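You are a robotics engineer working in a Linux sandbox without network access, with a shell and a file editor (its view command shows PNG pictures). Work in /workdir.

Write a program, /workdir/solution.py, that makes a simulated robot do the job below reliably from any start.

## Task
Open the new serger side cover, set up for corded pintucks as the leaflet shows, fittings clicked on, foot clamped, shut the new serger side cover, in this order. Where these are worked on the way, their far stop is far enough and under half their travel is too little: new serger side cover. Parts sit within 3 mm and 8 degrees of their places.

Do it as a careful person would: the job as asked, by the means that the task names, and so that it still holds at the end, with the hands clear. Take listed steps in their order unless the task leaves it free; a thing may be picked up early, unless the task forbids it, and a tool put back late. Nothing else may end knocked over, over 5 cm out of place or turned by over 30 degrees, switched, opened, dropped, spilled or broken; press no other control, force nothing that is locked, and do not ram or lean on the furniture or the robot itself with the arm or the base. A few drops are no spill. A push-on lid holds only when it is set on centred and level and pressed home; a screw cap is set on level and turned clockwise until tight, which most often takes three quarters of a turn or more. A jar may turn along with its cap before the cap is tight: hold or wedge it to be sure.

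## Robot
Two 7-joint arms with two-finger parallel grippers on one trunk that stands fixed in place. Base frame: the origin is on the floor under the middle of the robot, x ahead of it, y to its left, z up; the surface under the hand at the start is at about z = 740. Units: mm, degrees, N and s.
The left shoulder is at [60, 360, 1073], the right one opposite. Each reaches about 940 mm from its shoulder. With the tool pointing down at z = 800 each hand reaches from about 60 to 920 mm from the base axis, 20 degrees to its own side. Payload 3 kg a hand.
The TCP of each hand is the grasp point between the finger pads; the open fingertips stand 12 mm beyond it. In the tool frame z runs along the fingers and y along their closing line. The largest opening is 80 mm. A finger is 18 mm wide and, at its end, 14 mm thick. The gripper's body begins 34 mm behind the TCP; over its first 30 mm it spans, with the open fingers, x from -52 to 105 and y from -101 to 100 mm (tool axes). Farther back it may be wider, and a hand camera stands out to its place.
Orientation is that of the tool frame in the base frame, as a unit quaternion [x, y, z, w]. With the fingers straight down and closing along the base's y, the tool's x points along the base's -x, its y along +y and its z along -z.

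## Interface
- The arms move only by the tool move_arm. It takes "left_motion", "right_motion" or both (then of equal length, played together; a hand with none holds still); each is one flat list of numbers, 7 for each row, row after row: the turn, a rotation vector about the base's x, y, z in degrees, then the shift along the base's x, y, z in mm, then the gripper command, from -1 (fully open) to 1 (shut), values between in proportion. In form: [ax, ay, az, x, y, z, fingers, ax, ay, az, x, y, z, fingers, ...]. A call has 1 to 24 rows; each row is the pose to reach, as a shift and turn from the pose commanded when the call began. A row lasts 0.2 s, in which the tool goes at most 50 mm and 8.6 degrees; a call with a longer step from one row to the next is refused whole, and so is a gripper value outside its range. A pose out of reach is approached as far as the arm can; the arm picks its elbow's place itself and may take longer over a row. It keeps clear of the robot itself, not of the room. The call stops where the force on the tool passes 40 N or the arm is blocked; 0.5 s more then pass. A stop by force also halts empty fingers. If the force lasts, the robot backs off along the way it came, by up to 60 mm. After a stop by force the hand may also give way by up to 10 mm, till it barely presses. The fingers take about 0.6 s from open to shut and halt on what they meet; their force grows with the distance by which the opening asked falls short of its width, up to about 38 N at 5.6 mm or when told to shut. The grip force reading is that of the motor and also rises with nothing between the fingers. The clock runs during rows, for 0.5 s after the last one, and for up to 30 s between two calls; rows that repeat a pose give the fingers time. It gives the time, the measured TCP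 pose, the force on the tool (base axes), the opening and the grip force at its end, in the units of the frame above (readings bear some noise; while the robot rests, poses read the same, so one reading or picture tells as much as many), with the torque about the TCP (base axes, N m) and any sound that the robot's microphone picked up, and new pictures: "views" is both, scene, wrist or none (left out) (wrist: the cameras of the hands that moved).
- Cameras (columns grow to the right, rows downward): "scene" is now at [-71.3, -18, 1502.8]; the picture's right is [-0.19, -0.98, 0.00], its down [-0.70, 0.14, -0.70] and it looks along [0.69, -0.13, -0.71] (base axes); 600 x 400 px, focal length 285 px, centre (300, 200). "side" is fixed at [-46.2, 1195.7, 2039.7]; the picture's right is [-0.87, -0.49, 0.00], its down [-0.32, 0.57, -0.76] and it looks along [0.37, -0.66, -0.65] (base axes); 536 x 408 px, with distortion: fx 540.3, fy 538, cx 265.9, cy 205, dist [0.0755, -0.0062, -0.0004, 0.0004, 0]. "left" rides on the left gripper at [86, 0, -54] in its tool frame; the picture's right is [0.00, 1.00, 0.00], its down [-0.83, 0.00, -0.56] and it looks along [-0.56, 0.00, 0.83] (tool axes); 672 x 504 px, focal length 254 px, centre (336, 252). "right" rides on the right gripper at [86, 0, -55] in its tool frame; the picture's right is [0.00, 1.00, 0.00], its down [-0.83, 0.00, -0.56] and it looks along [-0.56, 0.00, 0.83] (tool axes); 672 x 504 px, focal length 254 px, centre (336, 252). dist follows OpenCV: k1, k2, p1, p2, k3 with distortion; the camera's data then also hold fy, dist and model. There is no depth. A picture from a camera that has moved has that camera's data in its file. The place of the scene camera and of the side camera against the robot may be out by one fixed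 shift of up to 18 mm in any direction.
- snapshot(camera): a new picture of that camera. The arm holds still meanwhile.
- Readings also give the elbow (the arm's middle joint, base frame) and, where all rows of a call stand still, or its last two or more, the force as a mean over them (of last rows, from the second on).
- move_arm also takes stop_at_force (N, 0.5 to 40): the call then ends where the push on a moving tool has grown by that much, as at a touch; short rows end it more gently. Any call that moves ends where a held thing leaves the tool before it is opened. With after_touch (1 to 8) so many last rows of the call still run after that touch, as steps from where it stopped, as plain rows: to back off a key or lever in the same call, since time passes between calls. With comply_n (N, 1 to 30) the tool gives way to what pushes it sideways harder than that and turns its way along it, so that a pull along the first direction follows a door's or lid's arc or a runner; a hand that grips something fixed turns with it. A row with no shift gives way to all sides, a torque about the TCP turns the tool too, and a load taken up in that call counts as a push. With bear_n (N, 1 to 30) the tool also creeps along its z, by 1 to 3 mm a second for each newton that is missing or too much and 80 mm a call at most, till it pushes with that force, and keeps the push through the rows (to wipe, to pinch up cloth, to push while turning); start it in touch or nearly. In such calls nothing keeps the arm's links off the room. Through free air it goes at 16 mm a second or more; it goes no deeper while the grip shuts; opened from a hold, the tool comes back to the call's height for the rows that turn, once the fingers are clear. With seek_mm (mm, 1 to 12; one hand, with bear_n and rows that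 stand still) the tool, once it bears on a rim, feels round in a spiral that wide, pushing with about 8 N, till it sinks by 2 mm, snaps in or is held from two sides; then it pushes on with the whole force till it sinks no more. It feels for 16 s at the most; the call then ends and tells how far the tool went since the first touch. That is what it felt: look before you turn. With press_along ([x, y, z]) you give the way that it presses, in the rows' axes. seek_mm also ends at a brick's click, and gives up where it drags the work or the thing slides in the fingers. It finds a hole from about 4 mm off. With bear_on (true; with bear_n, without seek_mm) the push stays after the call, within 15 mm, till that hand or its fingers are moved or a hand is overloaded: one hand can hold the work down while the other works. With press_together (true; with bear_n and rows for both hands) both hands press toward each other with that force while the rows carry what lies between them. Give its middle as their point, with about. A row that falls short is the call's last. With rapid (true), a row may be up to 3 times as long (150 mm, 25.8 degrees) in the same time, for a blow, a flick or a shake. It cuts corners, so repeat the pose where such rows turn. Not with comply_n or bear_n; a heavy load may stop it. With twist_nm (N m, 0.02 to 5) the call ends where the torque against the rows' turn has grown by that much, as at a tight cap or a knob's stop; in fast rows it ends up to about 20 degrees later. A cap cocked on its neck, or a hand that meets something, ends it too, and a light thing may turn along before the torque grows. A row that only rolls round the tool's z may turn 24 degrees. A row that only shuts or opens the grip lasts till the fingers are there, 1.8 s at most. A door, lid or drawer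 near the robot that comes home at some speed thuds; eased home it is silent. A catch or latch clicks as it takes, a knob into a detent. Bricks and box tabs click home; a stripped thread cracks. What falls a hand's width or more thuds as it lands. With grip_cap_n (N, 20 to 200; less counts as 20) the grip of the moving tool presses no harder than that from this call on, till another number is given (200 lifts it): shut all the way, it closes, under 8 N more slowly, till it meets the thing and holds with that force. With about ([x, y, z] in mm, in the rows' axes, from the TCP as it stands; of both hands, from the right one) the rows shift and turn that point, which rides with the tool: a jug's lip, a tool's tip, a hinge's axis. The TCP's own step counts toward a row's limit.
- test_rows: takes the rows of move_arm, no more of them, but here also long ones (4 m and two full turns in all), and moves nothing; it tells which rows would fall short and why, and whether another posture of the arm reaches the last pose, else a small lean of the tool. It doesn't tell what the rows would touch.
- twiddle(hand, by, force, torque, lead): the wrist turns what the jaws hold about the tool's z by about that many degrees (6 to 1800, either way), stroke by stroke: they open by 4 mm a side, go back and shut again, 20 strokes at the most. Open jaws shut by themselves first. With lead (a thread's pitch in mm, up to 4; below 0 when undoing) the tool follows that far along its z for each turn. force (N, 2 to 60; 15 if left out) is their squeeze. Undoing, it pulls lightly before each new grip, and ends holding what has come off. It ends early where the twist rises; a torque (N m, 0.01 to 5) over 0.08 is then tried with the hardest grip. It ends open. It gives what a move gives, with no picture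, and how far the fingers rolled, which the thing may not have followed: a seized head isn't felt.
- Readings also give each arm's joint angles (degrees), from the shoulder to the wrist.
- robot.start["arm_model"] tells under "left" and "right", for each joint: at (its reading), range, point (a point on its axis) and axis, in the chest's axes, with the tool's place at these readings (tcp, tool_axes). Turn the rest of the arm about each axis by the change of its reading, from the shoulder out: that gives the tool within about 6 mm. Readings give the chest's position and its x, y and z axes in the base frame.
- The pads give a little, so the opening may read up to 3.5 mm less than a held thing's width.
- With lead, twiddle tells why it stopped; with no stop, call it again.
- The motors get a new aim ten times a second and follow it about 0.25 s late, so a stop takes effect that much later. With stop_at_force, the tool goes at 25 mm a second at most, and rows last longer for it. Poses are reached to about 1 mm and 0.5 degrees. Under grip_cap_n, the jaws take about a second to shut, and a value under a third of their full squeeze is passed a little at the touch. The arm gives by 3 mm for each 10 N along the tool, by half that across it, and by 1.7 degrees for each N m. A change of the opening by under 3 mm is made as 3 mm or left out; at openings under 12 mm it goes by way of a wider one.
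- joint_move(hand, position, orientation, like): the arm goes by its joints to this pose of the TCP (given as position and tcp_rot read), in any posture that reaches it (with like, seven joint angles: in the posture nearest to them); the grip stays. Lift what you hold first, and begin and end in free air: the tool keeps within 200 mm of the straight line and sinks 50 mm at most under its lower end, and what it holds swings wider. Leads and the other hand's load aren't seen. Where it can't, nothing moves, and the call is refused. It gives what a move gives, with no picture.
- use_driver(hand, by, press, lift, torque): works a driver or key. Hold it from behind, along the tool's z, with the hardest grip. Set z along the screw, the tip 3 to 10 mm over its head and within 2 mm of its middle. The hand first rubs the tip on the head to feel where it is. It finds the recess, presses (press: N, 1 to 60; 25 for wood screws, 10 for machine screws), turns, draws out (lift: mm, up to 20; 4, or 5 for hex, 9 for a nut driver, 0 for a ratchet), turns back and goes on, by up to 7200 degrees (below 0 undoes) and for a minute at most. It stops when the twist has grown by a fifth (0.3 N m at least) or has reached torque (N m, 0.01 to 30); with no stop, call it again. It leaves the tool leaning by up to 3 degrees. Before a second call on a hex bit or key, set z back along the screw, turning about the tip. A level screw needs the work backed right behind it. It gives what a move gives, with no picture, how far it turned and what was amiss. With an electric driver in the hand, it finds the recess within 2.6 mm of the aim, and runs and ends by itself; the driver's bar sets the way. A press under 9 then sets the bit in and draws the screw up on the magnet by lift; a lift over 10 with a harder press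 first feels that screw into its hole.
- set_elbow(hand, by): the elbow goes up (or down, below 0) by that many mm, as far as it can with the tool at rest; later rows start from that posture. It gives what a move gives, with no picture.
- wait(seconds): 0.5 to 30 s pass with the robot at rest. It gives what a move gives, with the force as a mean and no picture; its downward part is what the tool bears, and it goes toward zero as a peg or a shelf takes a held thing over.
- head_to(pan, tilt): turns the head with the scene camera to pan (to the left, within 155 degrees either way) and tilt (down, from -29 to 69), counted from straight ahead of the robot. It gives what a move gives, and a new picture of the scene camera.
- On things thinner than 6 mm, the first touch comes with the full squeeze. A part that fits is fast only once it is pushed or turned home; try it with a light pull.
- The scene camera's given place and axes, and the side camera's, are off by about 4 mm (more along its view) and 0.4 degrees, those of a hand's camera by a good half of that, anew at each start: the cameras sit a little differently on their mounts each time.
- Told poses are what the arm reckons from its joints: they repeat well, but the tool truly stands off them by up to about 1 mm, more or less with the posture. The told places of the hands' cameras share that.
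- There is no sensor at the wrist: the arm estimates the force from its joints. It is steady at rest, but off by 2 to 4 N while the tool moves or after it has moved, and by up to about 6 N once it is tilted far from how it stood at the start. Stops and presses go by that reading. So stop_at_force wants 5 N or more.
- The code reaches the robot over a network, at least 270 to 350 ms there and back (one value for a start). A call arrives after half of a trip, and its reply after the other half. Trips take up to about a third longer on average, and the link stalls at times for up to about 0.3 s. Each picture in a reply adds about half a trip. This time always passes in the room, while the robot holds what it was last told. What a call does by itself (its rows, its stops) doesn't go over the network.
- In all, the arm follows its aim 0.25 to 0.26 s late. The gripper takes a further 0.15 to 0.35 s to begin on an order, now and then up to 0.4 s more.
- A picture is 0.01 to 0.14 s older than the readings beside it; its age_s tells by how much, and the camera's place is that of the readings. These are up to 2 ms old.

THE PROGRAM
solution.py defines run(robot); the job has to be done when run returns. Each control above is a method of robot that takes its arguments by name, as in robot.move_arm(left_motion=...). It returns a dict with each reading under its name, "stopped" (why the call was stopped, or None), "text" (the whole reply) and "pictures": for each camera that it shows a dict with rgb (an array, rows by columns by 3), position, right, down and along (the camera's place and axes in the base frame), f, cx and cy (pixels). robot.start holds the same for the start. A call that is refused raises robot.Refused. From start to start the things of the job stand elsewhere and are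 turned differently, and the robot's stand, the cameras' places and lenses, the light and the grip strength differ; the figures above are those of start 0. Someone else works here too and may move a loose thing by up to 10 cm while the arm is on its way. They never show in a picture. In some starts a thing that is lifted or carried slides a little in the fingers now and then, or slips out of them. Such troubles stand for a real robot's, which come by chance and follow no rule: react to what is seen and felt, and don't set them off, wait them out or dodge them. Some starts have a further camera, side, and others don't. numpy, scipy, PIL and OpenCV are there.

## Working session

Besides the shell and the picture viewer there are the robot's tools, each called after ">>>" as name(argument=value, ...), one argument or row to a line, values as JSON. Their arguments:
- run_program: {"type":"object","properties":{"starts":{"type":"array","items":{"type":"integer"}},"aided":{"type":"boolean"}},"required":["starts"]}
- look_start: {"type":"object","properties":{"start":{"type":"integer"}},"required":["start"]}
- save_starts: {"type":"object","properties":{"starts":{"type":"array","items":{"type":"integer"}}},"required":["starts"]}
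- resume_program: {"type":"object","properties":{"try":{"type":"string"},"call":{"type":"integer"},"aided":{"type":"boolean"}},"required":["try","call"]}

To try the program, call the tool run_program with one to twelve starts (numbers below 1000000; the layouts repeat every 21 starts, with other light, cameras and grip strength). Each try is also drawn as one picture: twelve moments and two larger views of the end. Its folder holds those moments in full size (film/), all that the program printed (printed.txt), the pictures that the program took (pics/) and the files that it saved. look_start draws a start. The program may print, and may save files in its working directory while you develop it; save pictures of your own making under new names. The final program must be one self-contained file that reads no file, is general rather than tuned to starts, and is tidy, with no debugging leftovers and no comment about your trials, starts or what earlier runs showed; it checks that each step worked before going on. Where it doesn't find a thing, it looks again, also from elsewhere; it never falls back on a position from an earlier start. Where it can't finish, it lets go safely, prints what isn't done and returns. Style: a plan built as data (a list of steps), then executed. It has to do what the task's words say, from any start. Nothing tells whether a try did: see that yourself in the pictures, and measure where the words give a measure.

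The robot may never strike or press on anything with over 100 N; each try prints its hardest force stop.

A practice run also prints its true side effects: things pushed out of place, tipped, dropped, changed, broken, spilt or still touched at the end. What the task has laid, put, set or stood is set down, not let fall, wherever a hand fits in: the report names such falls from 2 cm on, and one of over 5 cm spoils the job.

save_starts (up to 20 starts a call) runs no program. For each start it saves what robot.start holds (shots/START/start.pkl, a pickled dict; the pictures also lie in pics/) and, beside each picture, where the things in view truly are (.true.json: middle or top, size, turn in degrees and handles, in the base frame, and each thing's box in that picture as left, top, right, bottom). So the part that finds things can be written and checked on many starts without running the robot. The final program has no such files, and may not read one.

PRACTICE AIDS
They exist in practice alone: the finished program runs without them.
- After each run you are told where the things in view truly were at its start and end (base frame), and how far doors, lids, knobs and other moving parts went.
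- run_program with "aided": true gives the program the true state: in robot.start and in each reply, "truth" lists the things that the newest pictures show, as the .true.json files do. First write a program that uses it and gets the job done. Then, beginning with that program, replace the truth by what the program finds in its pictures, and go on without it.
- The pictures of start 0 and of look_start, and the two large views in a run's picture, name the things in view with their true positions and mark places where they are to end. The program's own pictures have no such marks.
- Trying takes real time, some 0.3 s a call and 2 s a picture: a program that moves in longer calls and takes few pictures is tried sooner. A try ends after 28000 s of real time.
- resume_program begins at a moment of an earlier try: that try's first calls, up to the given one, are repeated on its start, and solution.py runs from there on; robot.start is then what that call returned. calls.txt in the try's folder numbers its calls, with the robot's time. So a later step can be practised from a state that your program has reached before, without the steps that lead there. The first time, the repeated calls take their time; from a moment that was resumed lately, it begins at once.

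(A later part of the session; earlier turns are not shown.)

View /workdir/v/a.png

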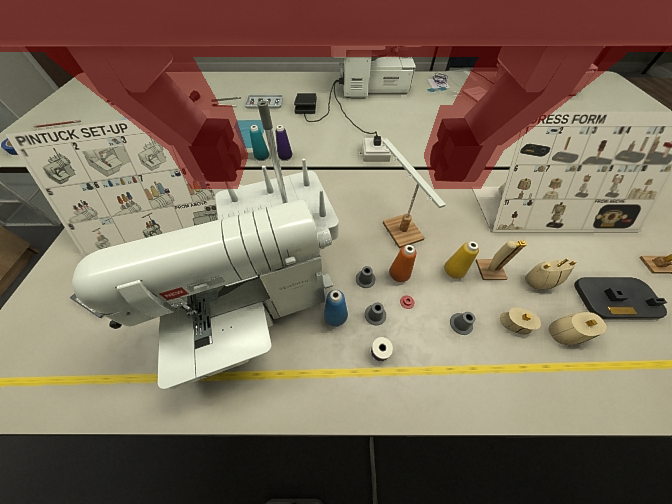

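```bash
cd /workdir && ls && wc -l src/*.py exp/*.py *.py
```

```text
__pycache__
ba.py
built.py
cal0_left.npy
cal0_right.npy
dev.py
e1.py
e2.py
e3.py
e4.py
exp
geo.py
lay.py
mk.sh
mont.py
ortho.py
pics
runinfo.sh
runs
shots
solution.py
src
start0
t2.py
t_bar.py
t_cache.py
t_cal.py
t_col.py
t_lay.py
t_place.py
v
xlib.py
   107 src/a_math.py
   104 src/b_body.py
   103 src/c_scene.py
   161 src/d_hand.py
   136 src/e_eye.py
    10 exp/e10.py
    21 exp/e11.py
    25 exp/e12.py
    27 exp/e13.py
    31 exp/e14.py
    36 exp/e15.py
    37 exp/e16.py
    53 exp/e17.py
    39 exp/e18.py
    18 exp/e19.py
    44 exp/e5.py
    21 exp/e6.py
    24 exp/e7.py
    30 exp/e8.py
    19 exp/e9.py
    28 exp/lib.py
    47 ba.py
   611 built.py
    28 dev.py
     7 e1.py
    29 e2.py
    35 e3.py
    39 e4.py
    23 geo.py
     8 lay.py
    14 mont.py
    45 ortho.py
   521 solution.py
    14 t2.py
    35 t_bar.py
    40 t_cache.py
     8 t_cal.py
    35 t_col.py
     9 t_lay.py
    43 t_place.py
    70 xlib.py
  2735 total
```

```bash
cd /workdir && cat src/a_math.py src/b_body.py
```

```text
"""Sets a serger up for corded pintucks with two arms.

Lengths are in mm, angles in degrees, forces in N. Places on the serger are given in its own
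frame (u to its back, v to its left, z up from the floor), whose origin is on the side cover's hinge.
"""
import itertools
import math

import cv2
import numpy as np
from scipy.optimize import least_squares
from scipy.spatial.transform import Rotation

X, Y, Z = np.eye(3)
TABLE = 740.0


class Trouble(Exception):
    """A step did not do what it should."""


# ---------------------------------------------------------------- geometry

def vec(*values):
    return np.array(values, float)


def unit(v):
    v = np.asarray(v, float)
    return v / np.linalg.norm(v, axis=-1, keepdims=True)


def turn(axis, degrees):
    """The rotation matrix about a unit axis."""
    a = math.radians(degrees)
    k = np.array([[0, -axis[2], axis[1]], [axis[2], 0, -axis[0]], [-axis[1], axis[0], 0]])
    return np.eye(3) + math.sin(a) * k + (1 - math.cos(a)) * k @ k


def rotation_vector(matrix):
    """Axis times angle, in degrees."""
    return np.degrees(cv2.Rodrigues(np.ascontiguousarray(matrix))[0].ravel())


def from_vector(degrees):
    return cv2.Rodrigues(np.radians(np.asarray(degrees, float)))[0]


def heading(v):
    return math.degrees(math.atan2(v[1], v[0]))


def wrapped(degrees):
    return (degrees + 180.0) % 360.0 - 180.0


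class Pose:
    """A place and an orientation; also the frame that they span."""

    def __init__(self, p, R=np.eye(3)):
        self.p, self.R = np.array(p, float), np.array(R, float)

    def __matmul__(self, other):
        return Pose(self.at(other.p), self.R @ other.R)

    def at(self, points):
        return np.asarray(points, float) @ self.R.T + self.p

    def local(self, points):
        return (np.asarray(points, float) - self.p) @ self.R

    def inverse(self):
        return Pose(-self.p @ self.R, self.R.T)

    def shifted(self, by):
        return Pose(self.p + by, self.R)

    def backed(self, by):
        return self.shifted(-by * self.R[:, 2])

    @property
    def yaw(self):
        return heading(self.R[:, 0])


def level(x, y, z, yaw=0.0):
    return Pose((x, y, z), turn(Z, yaw))


def pointing(azimuth, tilt):
    """Tool axes with a level closing line, the fingers tilted from straight down toward the azimuth.

    The camera is under the fingers when the tilt is positive, and over them when it is negative.
    """
    return turn(Z, azimuth) @ turn(Y, 180.0 - tilt)


def tilt_of(R):
    return math.degrees(math.atan2(-R[2, 0], -R[2, 2]))


def between(a, b, step=45.0, swing=8.0):
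    """Poses along the straight way from a to b, without a."""
    w = rotation_vector(b.R @ a.R.T)
    n = max(1, math.ceil(np.linalg.norm(b.p - a.p) / step), math.ceil(np.linalg.norm(w) / swing))
    return [Pose(a.p + (b.p - a.p) * k / n, from_vector(w * k / n) @ a.R) for k in range(1, n + 1)]


# ---------------------------------------------------------------- the robot's body

def ball_box(low, high, radius, spacing):
    """Balls (x, y, z, radius) that line a box from inside."""
    axes = [np.linspace(a + radius, b - radius, math.ceil((b - a - 2 * radius) / spacing) + 1)
            for a, b in zip(low, high)]
    grid = np.stack(np.meshgrid(*axes, indexing="ij"), -1).reshape(-1, 3)
    outer = ((grid == grid.min(0)) | (grid == grid.max(0))).any(1)
    return np.c_[grid[outer], np.full(outer.sum(), radius)]


def ball_line(a, b, radius, count):
    return np.c_[np.linspace(a, b, count), np.broadcast_to(radius, count)]


PALM = np.vstack([
    ball_box((-20, -102, -102), (20, 101, -34), 9, 13),
    ball_line((0, 0, -70), (0, 0, -100), (24, 30, 33), 3),
    ball_box((-53, -17, -82), (-28, 17, -43), 5, 9),
    ball_line((28, 0, -95), (84, 0, -70), 7, 7),
    ball_box((74, -14, -83), (111, 14, -47), 8, 11),
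    ball_line((0, 0, -148), (0, 0, -240), 46, 5),
    [(34 * math.cos(a), 34 * math.sin(a), -118, 11) for a in np.arange(16) * math.pi / 8],
    ball_line((0, 45, -128), (0, 70, -128), 24, 2),
    ball_line((0, -45, -114), (0, -92, -114), 10, 4)])
FINGER = np.vstack([
    ball_box((-9, 0, -6), (9, 14, 12), 2.5, 6.5),
    ball_line((-5, 14, -10), (-5, 21, -28), 5.5, 3),
    ball_line((5, 14, -10), (5, 21, -28), 5.5, 3)])
HAND_CAMERA = Pose((86, 0, -54), np.array([[0, 1, 0], [-0.827, 0, -0.5622], [-0.5622, 0, 0.827]]).T)


def finger_balls(gap):
    one = FINGER + (0, gap / 2, 0, 0)
    return np.vstack([one, one * (1, -1, 1, 1)])


def carried(balls, pose):
    return np.c_[pose.at(balls[:, :3]), balls[:, 3]]


class Chain:
    """Kinematics of one arm."""

    def __init__(self, model, chest):
        self.zero = np.array(model["at"], float)
        self.low, self.high = np.array(model["range"], float).T
        self.points = chest.at(model["point"])
        self.axes = unit(np.array(model["axis"], float) @ chest.R.T)
        axes = Rotation.from_matrix(np.array(model["tool_axes"], float).T).as_matrix()
        self.tool = chest @ Pose(model["tcp"], axes)
        self.handed = -np.sign(model["point"][0][1])

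    def forward(self, joints):
        """The tool's pose, and a point on each joint's axis with that axis."""
        R, t = np.eye(3), np.zeros(3)
        points, axes = np.empty((7, 3)), np.empty((7, 3))
        for i in range(7):
            points[i], axes[i] = R @ self.points[i] + t, R @ self.axes[i]
            R = R @ turn(self.axes[i], joints[i] - self.zero[i])
            t = points[i] - R @ self.points[i]
        return Pose(t, R) @ self.tool, points, axes

    def solve(self, pose, joints, rounds=12, margin=3.0):
        """The joint angles nearest to the given ones that reach the pose, or None."""
        q = np.array(joints, float)
        low, high = np.minimum(self.low + margin, q), np.maximum(self.high - margin, q)
        for _ in range(rounds):
            tool, points, axes = self.forward(q)
            error = np.r_[(pose.p - tool.p) / 400, np.radians(rotation_vector(pose.R @ tool.R.T))]
            if np.abs(error).max() < 0.002:
                return q
            jacobian = np.vstack([np.cross(axes, tool.p - points).T / 400, axes.T])
            for _ in range(2):
                step = np.degrees(jacobian.T @ np.linalg.solve(jacobian @ jacobian.T + 4e-4 * np.eye(6), error))
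                stuck = ((q <= low) & (step < 0)) | ((q >= high) & (step > 0))
                if not stuck.any():
                    break
                jacobian[:, stuck] = 0
            q = np.clip(q + step * min(1.0, 25 / max(np.abs(step).max(), 1e-9)), low, high)
        return None

    def follow(self, poses, joints):
        """The joint angles along a row of poses, or None if one is out of reach."""
        postures = []
        for pose in poses:
            joints = self.solve(pose, joints)
            if joints is None:
                return None
            postures.append(joints)
        return postures

    def balls(self, joints):
        """Balls that hold the elbow, the forearm and the wrist. The forearm is cranked inward."""
        _, points, axes = self.forward(joints)
        elbow, wrist, inward = points[3], points[5], axes[5] * self.handed
        back = axes[4] * np.sign(axes[4] @ (elbow - wrist))
        return np.vstack([
            ball_line(wrist, wrist + 78 * inward, 54, 3),
            ball_line(wrist + 80 * inward + 50 * back, wrist + 50 * inward + 190 * back, 48, 4),
            ball_line(wrist + 230 * back, wrist + 330 * back, 62, 3),
            ball_line(elbow - 50 * axes[3], elbow + 50 * axes[3], 66, 2)])
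```

```bash
cd /workdir && cat src/c_scene.py src/d_hand.py
```

```text
# ---------------------------------------------------------------- things in the way

def joined(a, b):
    """The signed distance to a corner, from the signed distances to its two faces."""
    return np.hypot(np.maximum(a, 0), np.maximum(b, 0)) + np.minimum(np.maximum(a, b), 0)


class Block:
    """A box between two corners of a frame, its edges along the frame's y rounded."""

    def __init__(self, frame, low, high, rounding=0.0):
        self.frame = frame @ Pose((vec(*low) + high) / 2)
        self.half, self.rounding = (vec(*high) - low) / 2, rounding
        reach = np.abs(self.frame.R) @ self.half
        self.low, self.high = self.frame.p - reach, self.frame.p + reach

    def distance(self, points):
        d = np.abs(self.frame.local(points)) - self.half
        return joined(joined(d[..., 0] + self.rounding, d[..., 2] + self.rounding) - self.rounding, d[..., 1])


class Post:
    """An upright cylinder or cone."""

    def __init__(self, foot, height, radius, top_radius=None):
        self.foot, self.height = vec(*foot), height
        self.radii = radius, radius if top_radius is None else top_radius
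        wide = max(self.radii)
        self.low, self.high = self.foot - (wide, wide, 0), self.foot + (wide, wide, height)

    def distance(self, points):
        d = points - self.foot
        out = np.hypot(d[..., 0], d[..., 1]) - np.interp(d[..., 2], (0, self.height), self.radii)
        return joined(out, np.abs(d[..., 2] - self.height / 2) - self.height / 2)


class Balls:
    """A body made of balls."""

    def __init__(self, balls):
        self.balls = balls
        self.low, self.high = (balls[:, :3] - balls[:, 3:]).min(0), (balls[:, :3] + balls[:, 3:]).max(0)

    def distance(self, points):
        return (np.linalg.norm(points[:, None] - self.balls[:, :3], axis=-1) - self.balls[:, 3]).min(1)


def clearance(solids, balls, enough=40.0):
    """The least distance from balls (one set, or a stack of sets) to the solids."""
    balls = np.asarray(balls)
    flat = balls.reshape(-1, 4)
    least = np.full(len(flat), enough)
    low, high = flat[:, :3] - flat[:, 3:] - enough, flat[:, :3] + flat[:, 3:] + enough
    lowest, highest = low.min(0), high.max(0)
    for solid in solids:
        if (solid.low < highest).all() and (solid.high > lowest).all():
            near = np.flatnonzero(((low < solid.high) & (high > solid.low)).all(1))
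            least[near] = np.minimum(least[near], solid.distance(flat[near, :3]) - flat[near, 3])
    return least.reshape(balls.shape[:-1]).min(-1)


BED, DECK = 854.0, 950.0
CONE_PINS = [(153.5, -186.1), (153.4, -258.6), (148.0, -335.1)]
REEL_PIN = (55.0, -340.0)
PIN_TOP = 1010.0
MAST, MAST_TOP = (98.7, -279.0), 1144.0
HINGE = vec(0, 0, 758)
COVER_TRAVEL = 55.0
LEVER_PIVOT, LEVER_TRAVEL = vec(0.3, 36, 912), 50.0
SERGER_BLOCKS = {
    "bed": ((-129, -184, TABLE), (126, -58, BED), 0),
    "pillar": ((-38, -308, TABLE), (173, -183, DECK), 0),
    "door handle": ((-46, -300, 866), (-36, -284, 902), 0),
    "head": ((-34, -308, 920), (75, 31, 1016), 38),
    "thread guides": ((70, -308, 940), (83, -120, 998), 0),
    "face": ((-34, -58, 903), (74, 31, 975), 6),
    "take-up": ((-42, -56, 908), (-30, -24, 1005), 3),
    "needle housing": ((-39, -80, 922), (-15, -59, 950), 0),
    "needle": ((-38, -80, 880), (25, -60, 925), 0),
    "slider": ((-42, -126, 950), (-30, -102, 968), 0),
    "selector": ((-44, -262, 955), (-30, -240, 975), 0),
    "dial": ((-30, -329, 940), (14, -305, 984), 0),
    "feed lever": ((-33, -331, 802), (1, -305, 815), 0),
    "handwheel": ((50, -332, 786), (118, -305, 854), 0),
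    "deck": ((21, -363, 893), (190, -149, DECK), 0),
    "lever": ((-30, 28, 886), (8, 44, 921), 0)}


def serger_solids(frame, cover_angle):
    solids = {name: Block(frame, *shape) for name, shape in SERGER_BLOCKS.items()}
    cover = frame @ Pose(HINGE, turn(X, -cover_angle))
    solids["cover wall"] = Block(cover, (-125, -8, -6), (126, 2, 96))
    solids["cover top"] = Block(cover, (-129, -58, 88), (126, 2, 96))
    solids["cover front"] = Block(cover, (-122, -58, 0), (-80, 0, 96))
    solids["cover back"] = Block(cover, (116, -58, 0), (126, 0, 96))
    solids["cover handle"] = Block(cover, (-51, 0, 79), (-9, 9, 87))
    solids["mast"] = Post(frame.at((*MAST, DECK)), MAST_TOP - DECK, 6.5)
    for k, pin in enumerate(CONE_PINS + [REEL_PIN]):
        solids[f"pin {k}"] = Post(frame.at((*pin, DECK)), PIN_TOP - DECK, 6.5, 3)
    solids["table"] = Block(level(0, 0, 0), (150, -1500, 700), (1500, 1500, TABLE))
    return solids


# ---------------------------------------------------------------- moving

OPEN = 80.0
NO_LOAD = np.empty((0, 4))


class Hand:
    """One arm with its gripper and its camera."""

    def __init__(self, rig, side):
        start = rig.robot.start
        self.rig, self.side = rig, side
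        chest = Pose(start["chest position"], np.array(start["chest axes"], float).T)
        self.chain = Chain(start["arm_model"][side], chest)
        self.middle = 70.0 * self.chain.handed
        self.opening, self.load = OPEN, NO_LOAD
        self.correction = Pose((0, 0, 0))
        self.read(start)
        self.aim = self.pose

    def read(self, reply):
        def reading(name):
            return np.array(reply[f"{self.side}_{name}"], float)
        self.pose = Pose(reading("position"), Rotation.from_quat(reading("tcp_rot")).as_matrix())
        self.joints, self.force = reading("joint angles"), reading("contact_force")
        self.gap = float(reading("finger_gap"))

    def azimuth(self, R):
        """The azimuth of tool axes, counted within the wrist's own range of roll."""
        return self.middle + wrapped(heading(R[:, 1]) - 90.0 - self.middle)

    def sweep(self, start, way, step=45.0, swing=8.0):
        """Poses along straight ways; the closing line stays level and the roll in its range."""
        poses = [start]
        for goal in way:
            a = poses[-1]
            ends = np.array([(self.azimuth(p.R), tilt_of(p.R)) for p in (a, goal)])
            n = math.ceil(max(np.linalg.norm(ends[1] - ends[0]) / swing, np.linalg.norm(goal.p - a.p) / step))
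            for k in range(1, n):
                angles = ends[0] + (ends[1] - ends[0]) * k / n
                poses += between(poses[-1], Pose(a.p + (goal.p - a.p) * k / n, pointing(*angles)), 49, 8.4)
            poses += between(poses[-1], goal, 49, 8.4)
        return poses[1:]

    def balls(self, gap=None, load=None):
        """The hand and what it holds, in the tool's frame."""
        gap = max(self.gap, self.opening) if gap is None else gap
        return np.vstack([PALM, finger_balls(gap), self.load if load is None else load])

    def bulk(self):
        """The whole arm as something for the other one to keep away from."""
        hand = np.vstack([ball_line((0, -70, -55), (0, 70, -55), 62, 3), [(0, 0, -15, 55), (80, 0, -65, 48)],
                          ball_line((0, 0, -130), (0, 0, -230), 75, 3)])
        return Balls(np.vstack([carried(hand, self.pose), self.chain.balls(self.joints) + (0, 0, 0, 20)]))

    def room(self, solids, poses, joints=None, gap=None, load=None, least=-np.inf):
        """The clearance at each of a row of poses and the postures there; None if they can't be taken."""
        own = self.balls(gap, load)
        room = clearance(solids, [carried(own, pose) for pose in poses])
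        if (room < least).any():
            return None
        postures = self.chain.follow(poses, self.joints if joints is None else joints)
        if postures is None:
            return None
        room = np.minimum(room, clearance(solids, [self.chain.balls(q) for q in postures]) - 4)
        return (room, postures) if (room >= least).all() else None

    def play(self, poses, **options):
        """Goes through the poses, a row each. False if the arm was stopped on the way."""
        command = float(np.clip(1 - self.opening / 40, -1, 1))
        views = options.pop("views", None)
        for first in range(0, len(poses), 24):
            part = poses[first:first + 24]
            rows = [float(x) for pose in part
                    for x in (*rotation_vector(pose.R @ self.aim.R.T), *(pose.p - self.aim.p), command)]
            if views and first + 24 >= len(poses):
                options["views"] = views
            self.rig.call("move_arm", **{f"{self.side}_motion": rows}, **options)
            if self.rig.halt:
                return False
            self.aim = part[-1]
        return True

    def go(self, *way, step=45.0, settle=0, **options):
        poses = self.sweep(self.aim, way, step)
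        return self.play(poses + poses[-1:] * settle, **options)

    def must_go(self, *way, **options):
        if not self.go(*way, **options):
            raise Trouble(f"the {self.side} hand was stopped: {self.rig.halt}")

    def grip(self, opening, **options):
        self.opening = opening
        self.play([self.aim] * 2, **options)

    def routes(self, start, goal, hubs):
        """Ways from start to goal, the plainest first."""
        yield [goal]
        floor = min(start.p[2], goal.p[2])
        heights = [h for h in np.arange(880.0, 1330.0, 55.0) if h > floor + 20]

        def lifted(pose, height):
            return pose.shifted(max(height - pose.p[2], 0) * Z)
        for height in heights:
            yield [lifted(start, height), lifted(goal, height), goal]
        for height in heights:
            for hub in hubs:
                place = vec(*hub[:2], height)
                yield [lifted(start, height), Pose(place, start.R), Pose(place, goal.R), lifted(goal, height), goal]
                yield [Pose(place, start.R), Pose(place, goal.R), goal]

    def plan(self, solids, goal, hubs, then=(), start=None, joints=None, gap=None, load=None):
        """The first roomy route to the goal from which the poses after it can be reached."""
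        start = start or self.aim
        own = self.balls(gap, load)
        ends = clearance(solids, [carried(own, start), carried(own, goal)])
        if ends[1] < 2:
            return None
        best = None
        for way in self.routes(start, goal, hubs):
            poses = self.sweep(start, way, 20, 6)
            places = np.array([pose.p for pose in poses])
            wanted = np.minimum(22.0, np.minimum(*(
                end - 2 + 0.12 * np.linalg.norm(places - pose.p, axis=1) for end, pose in zip(ends, (start, goal)))))
            found = self.room(solids, poses, joints, gap, load, np.minimum(wanted, 5.0))
            if found is None:
                continue
            postures = self.chain.follow(then, found[1][-1])
            if postures is None or then and clearance(solids, [self.chain.balls(q) for q in postures]).min() < 4:
                continue
            lack = (wanted - found[0]).max()
            if best is None or lack < best[0]:
                best = lack, way, (postures or found[1])[-1]
            if lack <= 0:
                break
        return best and best[1:]


class Rig:
    """The robot: it keeps both hands' readings, and what was last heard, up to date."""

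    def __init__(self, robot):
        self.robot, self.reply, self.sounds, self.halt = robot, robot.start, [], None
        self.left, self.right = Hand(self, "left"), Hand(self, "right")

    def call(self, control, **arguments):
        try:
            self.reply = getattr(self.robot, control)(**arguments)
        except self.robot.Refused as refusal:
            raise Trouble(f"{control} was refused: {refusal}") from None
        lines = self.reply["text"].splitlines()
        self.sounds += [line for line in lines if line.startswith("heard")]
        self.halt = self.reply["stopped"] or next((line for line in lines if "out of reach" in line), None)
        for hand in (self.left, self.right):
            if f"{hand.side}_position" in self.reply:
                hand.read(self.reply)
            if self.halt:
                hand.aim = hand.pose
        return self.reply
```

```bash
cd /workdir && cat src/e_eye.py dev.py t_cache.py mk.sh
```

```text
# ---------------------------------------------------------------- seeing

COLOURS = {"red": (0.70, 0.25, 0.26), "orange": (0.52, 0.25, 0.09), "yellow": (0.56, 0.45, 0.11),
           "blue": (0.15, 0.30, 0.43), "purple": (0.17, 0.08, 0.25), "wood": (0.80, 0.63, 0.47)}


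class View:
    """A picture from a hand's camera."""

    def __init__(self, hand, picture):
        axes = np.array([picture[name] for name in ("right", "down", "along")], float).T
        self.hand, self.told = hand, Pose(picture["position"], Rotation.from_matrix(axes).as_matrix())
        self.pose, self.tool = self.told @ hand.correction, hand.pose
        self.focal, self.centre = picture["f"], vec(picture["cx"], picture["cy"]) - 0.5
        self.raw = np.asarray(picture["rgb"], np.uint8)
        self.clear = self.uncovered(hand.gap)
        shown = self.raw[self.clear][::7].astype(np.float32)
        sums = shown.sum(1)
        self.white = np.median(shown[sums >= np.percentile(sums, 75)], axis=0)
        self.features = None

    def uncovered(self, gap):
        """Where the hand's own fingers and body don't hide the room."""
        mask = np.ones(self.raw.shape[:2], np.uint8)
        pieces = [corners((-20, -40, -40), (21, 40, -33))]
        for side in (1, -1):
            pad = corners((-10, -1, -7), (10, 15, 13))
            shank = np.vstack([corners((-11, 4, -7), (11, 15, -5)), corners((-12, 10, -36), (12, 29, -30))])
            pieces += [(piece + (0, gap / 2, 0)) * (1, side, 1) for piece in (pad, shank)]
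        for piece in pieces:
            local = HAND_CAMERA.local(piece)
            pixels = local[:, :2] / local[:, 2:] * self.focal + self.centre
            cv2.fillConvexPoly(mask, cv2.convexHull(pixels.round().astype(np.int32)), 0)
        mask[int(self.centre[1] + 0.8 * self.focal):] = 0
        return cv2.erode(mask, np.ones((5, 5), np.uint8)) > 0

    def project(self, points):
        """The pixels of points; those behind the camera fall far outside the picture."""
        local = self.pose.local(points)
        depth = local[..., 2:]
        return np.where(depth > 10, local[..., :2] / np.maximum(depth, 10) * self.focal + self.centre, -1e4)

    def rays(self, pixels, pose=None):
        flat = (np.asarray(pixels, float) - self.centre) / self.focal
        return unit(np.concatenate([flat, np.ones_like(flat[..., :1])], -1) @ (pose or self.pose).R.T)

    def at_height(self, pixels, z):
        rays = self.rays(pixels)
        return self.pose.p + rays * (z - self.pose.p[2]) / np.minimum(rays[..., 2:], -1e-3)

    def shows(self, pixels):
        column, row = np.round(pixels[..., 0]).astype(int), np.round(pixels[..., 1]).astype(int)
        rows, columns = self.clear.shape
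        inside = (column >= 1) & (column < columns - 1) & (row >= 1) & (row < rows - 1)
        return inside & self.clear[np.clip(row, 0, rows - 1), np.clip(column, 0, columns - 1)]

    def colours(self, pixels=None):
        """Colours as shares of white: at the pixels, or of the whole picture."""
        if pixels is None:
            return self.raw / self.white
        at = np.atleast_2d(pixels).reshape(-1, pixels.shape[-2], 2).astype(np.float32)
        values = cv2.remap(self.raw.astype(np.float32), at, None, cv2.INTER_LINEAR, borderMode=cv2.BORDER_REPLICATE)
        return values.reshape(*pixels.shape[:-1], 3) / self.white


def strength(rgb, colour):
    """How much of a colour there is: about 1 on it and 0 beside it, in proportion where they mix."""
    if colour in ("light", "dark"):
        return rgb.mean(-1) * (1.6 if colour == "light" else -1.6)
    chroma = vec(*COLOURS[colour]) - np.mean(COLOURS[colour])
    return rgb @ (chroma / (chroma @ chroma)).astype(np.float32)


def looks(rgb, colour):
    """Which of the colours could be this one, in any light or shade."""
    if colour == "light":
        return rgb.mean(-1) > 0.45
    hue, saturation, value = np.moveaxis(cv2.cvtColor(np.float32(rgb).reshape(1, -1, 3), cv2.COLOR_RGB2HSV)[0], -1, 0)
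    if colour == "dark":
        return ((value < 0.46) & (saturation * value < 0.08)).reshape(rgb.shape[:-1])
    own_hue, own_saturation, _ = cv2.cvtColor(np.float32([[COLOURS[colour]]]), cv2.COLOR_RGB2HSV)[0, 0]
    leeway = 11 if own_hue < 60 else 16 if colour == "red" else 30
    return ((np.abs(wrapped(hue - own_hue)) < leeway) & (saturation * value > 0.05) &
            (saturation > 0.55 * own_saturation) & (saturation < 1.55 * own_saturation)).reshape(rgb.shape[:-1])


def matches(views):
    """Pixels that show the same spots, for each pair of views that share enough of them."""
    sift, matcher, found = cv2.SIFT_create(1500, contrastThreshold=0.015, enable_precise_upscale=True), cv2.BFMatcher(), []
    for view in views:
        if view.features is None:
            spots, codes = sift.detectAndCompute(cv2.cvtColor(view.raw, cv2.COLOR_RGB2GRAY), np.uint8(view.clear))
            view.features = np.array([spot.pt for spot in spots]), codes
    for a, b in itertools.combinations([view for view in views if len(view.features[0]) > 8], 2):
        if np.linalg.norm(a.told.p - b.told.p) > 25:
            pairs = np.array([(best.queryIdx, best.trainIdx) for best, second in
                              matcher.knnMatch(a.features[1], b.features[1], k=2)
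                              if best.distance < 0.75 * second.distance], int).reshape(-1, 2)
            here, there = a.features[0][pairs[:, 0]], b.features[0][pairs[:, 1]]
            fit = np.abs(passing(a.pose, a.rays(here), b.pose, b.rays(there))) * a.focal < 4
            if fit.sum() >= 6:
                found.append((a, here[fit], b, there[fit]))
    return found


def passing(a, rays_a, b, rays_b):
    """By what angle (radians) rays from two cameras miss each other."""
    base = b.p - a.p
    spread = np.sum(np.cross(base, rays_a) ** 2 + np.cross(base, rays_b) ** 2, 1)
    return np.cross(rays_a, rays_b) @ base / np.sqrt(spread + 1e-9)


def calibrate(hands, views):
    """Finds how the cameras really sit on the hands. Returns the matches that it went by."""
    found = matches(views)

    def corrections(x):
        return {hand: Pose(six[:3], from_vector(six[3:] / 10)) for hand, six in zip(hands, x.reshape(-1, 6))}

    def misses(x):
        by = corrections(x)
        poses = {view: view.told @ by[view.hand] for view in views}
        return np.concatenate([x * 0.1] + [a.focal * passing(poses[a], a.rays(here, poses[a]), poses[b],
                                                             b.rays(there, poses[b])) for a, here, b, there in found])
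    solved = least_squares(misses, np.zeros(6 * len(hands)), loss="cauchy", f_scale=0.3)
    for hand, correction in corrections(solved.x).items():
        hand.correction = correction
    for view in views:
        view.pose = view.told @ view.hand.correction
    return found


def corners(low, high):
    return np.array([(x, y, z) for x in (low[0], high[0]) for y in (low[1], high[1]) for z in (low[2], high[2])], float)
import sys,glob,pickle,json
sys.path.insert(0,'/workdir')
def source(): return ''.join(open(f).read() for f in sorted(glob.glob('/workdir/src/*.py')))
open('/workdir/built.py','w').write(source())
from built import *
class Fake:
    class Refused(Exception):pass
    def __init__(s,n): s.start=pickle.load(open(f'/workdir/shots/{n}/start.pkl','rb'))
def things(s):
    th={}
    for f in sorted(glob.glob(f'/workdir/shots/{s}/pics/*.true.json')):
        for t in json.load(open(f))['things']: th.setdefault((t['name'],tuple(t['centre'])),t)
    return list(th.values())
def true_frame(s):
    p=[t for t in things(s) if 'side cover' in t['name']][0]['pivot'];return level(p[0],p[1],0,20)
import os
from PIL import Image
def picture(png):
    c=json.load(open(png[:-4]+'.json'));c['rgb']=np.array(Image.open(png).convert('RGB'));return c
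def load_view(rig,png,gap=80):
    h=rig.left if png.endswith('left.png') else rig.right
    c=picture(png);h.gap=gap
    v=View(h,c);v.tool=v.told@HAND_CAMERA.inverse();v.name=os.path.basename(png)[:-4];return v
def survey_views(run,n=12):
    s=int(run.split('start')[1]);rig=Rig(Fake(s%21))
    fs=sorted(glob.glob(f'/workdir/runs/{run}/pics/*_left.png')+glob.glob(f'/workdir/runs/{run}/pics/*_right.png'))[:n]
    return rig,[load_view(rig,f) for f in fs],s%21
def show(c): return np.round(np.r_[c.p,rotation_vector(c.R)],2)
from dev import *
RUNS=['026_start0','026_start13']+[f'027_start{s}' for s in (1,2,4,6,9,15,17,19)]
def cached(run):
    rig,vs,s=survey_views(run)
    f=f'/workdir/v/cal_{run}.pkl'
    if not os.path.exists(f):
        calibrate([rig.left,rig.right],vs);pickle.dump([(h.correction.p,h.correction.R) for h in (rig.left,rig.right)],open(f,'wb'))
    for h,c in zip((rig.left,rig.right),pickle.load(open(f,'rb'))): h.correction=Pose(*c)
    for v in vs: v.pose=v.told@v.hand.correction
    return rig,vs,s
def plane(vs,F,org,ex,ey,xr,yr,s):
    xs=np.arange(xr[0],xr[1],np.sign(xr[1]-xr[0])/s);ys=np.arange(yr[0],yr[1],np.sign(yr[1]-yr[0])/s)
    A,B=np.meshgrid(xs,ys);P=F.at(vec(*org)+A[...,None]*vec(*ex)+B[...,None]*vec(*ey));out=[]
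    for v in vs:
        px=v.project(P);c=v.colours(px);c[~v.shows(px)]=np.nan;out.append(c)
    return out
def gridded(im,xr,yr,s,grid=10,gain=200):
    im=np.ascontiguousarray(np.clip(np.nan_to_num(im)*gain,0,255).astype(np.uint8))
    gx=range(int(np.ceil(min(xr)/grid))*grid,int(max(xr))+1,grid);gy=range(int(np.ceil(min(yr)/grid))*grid,int(max(yr))+1,grid)
    for i,x in enumerate(gx):
        px=int(round(abs(x-xr[0])*s))
        if grid*s>=35 or i%2==0: cv2.putText(im,str(x),(px-10,10),0,0.33,(255,0,255),1)
        for y in gy: cv2.drawMarker(im,(px,int(round(abs(y-yr[0])*s))),(0,255,255),cv2.MARKER_CROSS,2)
    for y in gy: cv2.putText(im,str(y),(0,int(abs(y-yr[0])*s)+4),0,0.33,(255,0,255),1)
    return im
def save(rows,out='/workdir/v/a.png'):
    rs=[]
    for r in rows:
        h=max(i.shape[0] for i in r);rs.append(np.hstack([np.pad(i,((0,h-i.shape[0]),(0,3),(0,0))) for i in r]))
    w=max(r.shape[1] for r in rs);Image.fromarray(np.vstack([np.pad(r,((0,3),(0,w-r.shape[1]),(0,0))) for r in rs])).save(out)
if __name__=='__main__':
    fr=[];tp=[];bd=[]
    for run in RUNS:
        rig,vs,s=cached(run);F=true_frame(s);print(run,show(rig.left.correction),show(rig.right.correction))
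        front=[v for v in vs if F.local(v.pose.p)[0]<-170]
        fr+=plane(front,F,(-34,0,0),(0,1,0),(0,0,1),(40,-320),(1000,840),3)
        tp+=plane(vs,F,(0,0,1016),(0,1,0),(1,0,0),(40,-320),(80,-30),3)
        bd+=plane(front,F,(0,0,854),(0,1,0),(1,0,0),(40,-320),(-20,-140),3)
    import warnings;warnings.simplefilter('ignore')
    save([[gridded(np.nanmedian(fr,0),(40,-320),(1000,840),3,gain=260)],[gridded(np.nanmedian(tp,0),(40,-320),(80,-30),3)],[gridded(np.nanmedian(bd,0),(40,-320),(-20,-140),3)]])
#!/bin/bash
cd /workdir; cat src/[a-d]_*.py exp/lib.py exp/$1.py > solution.py; python -m py_compile solution.py
```

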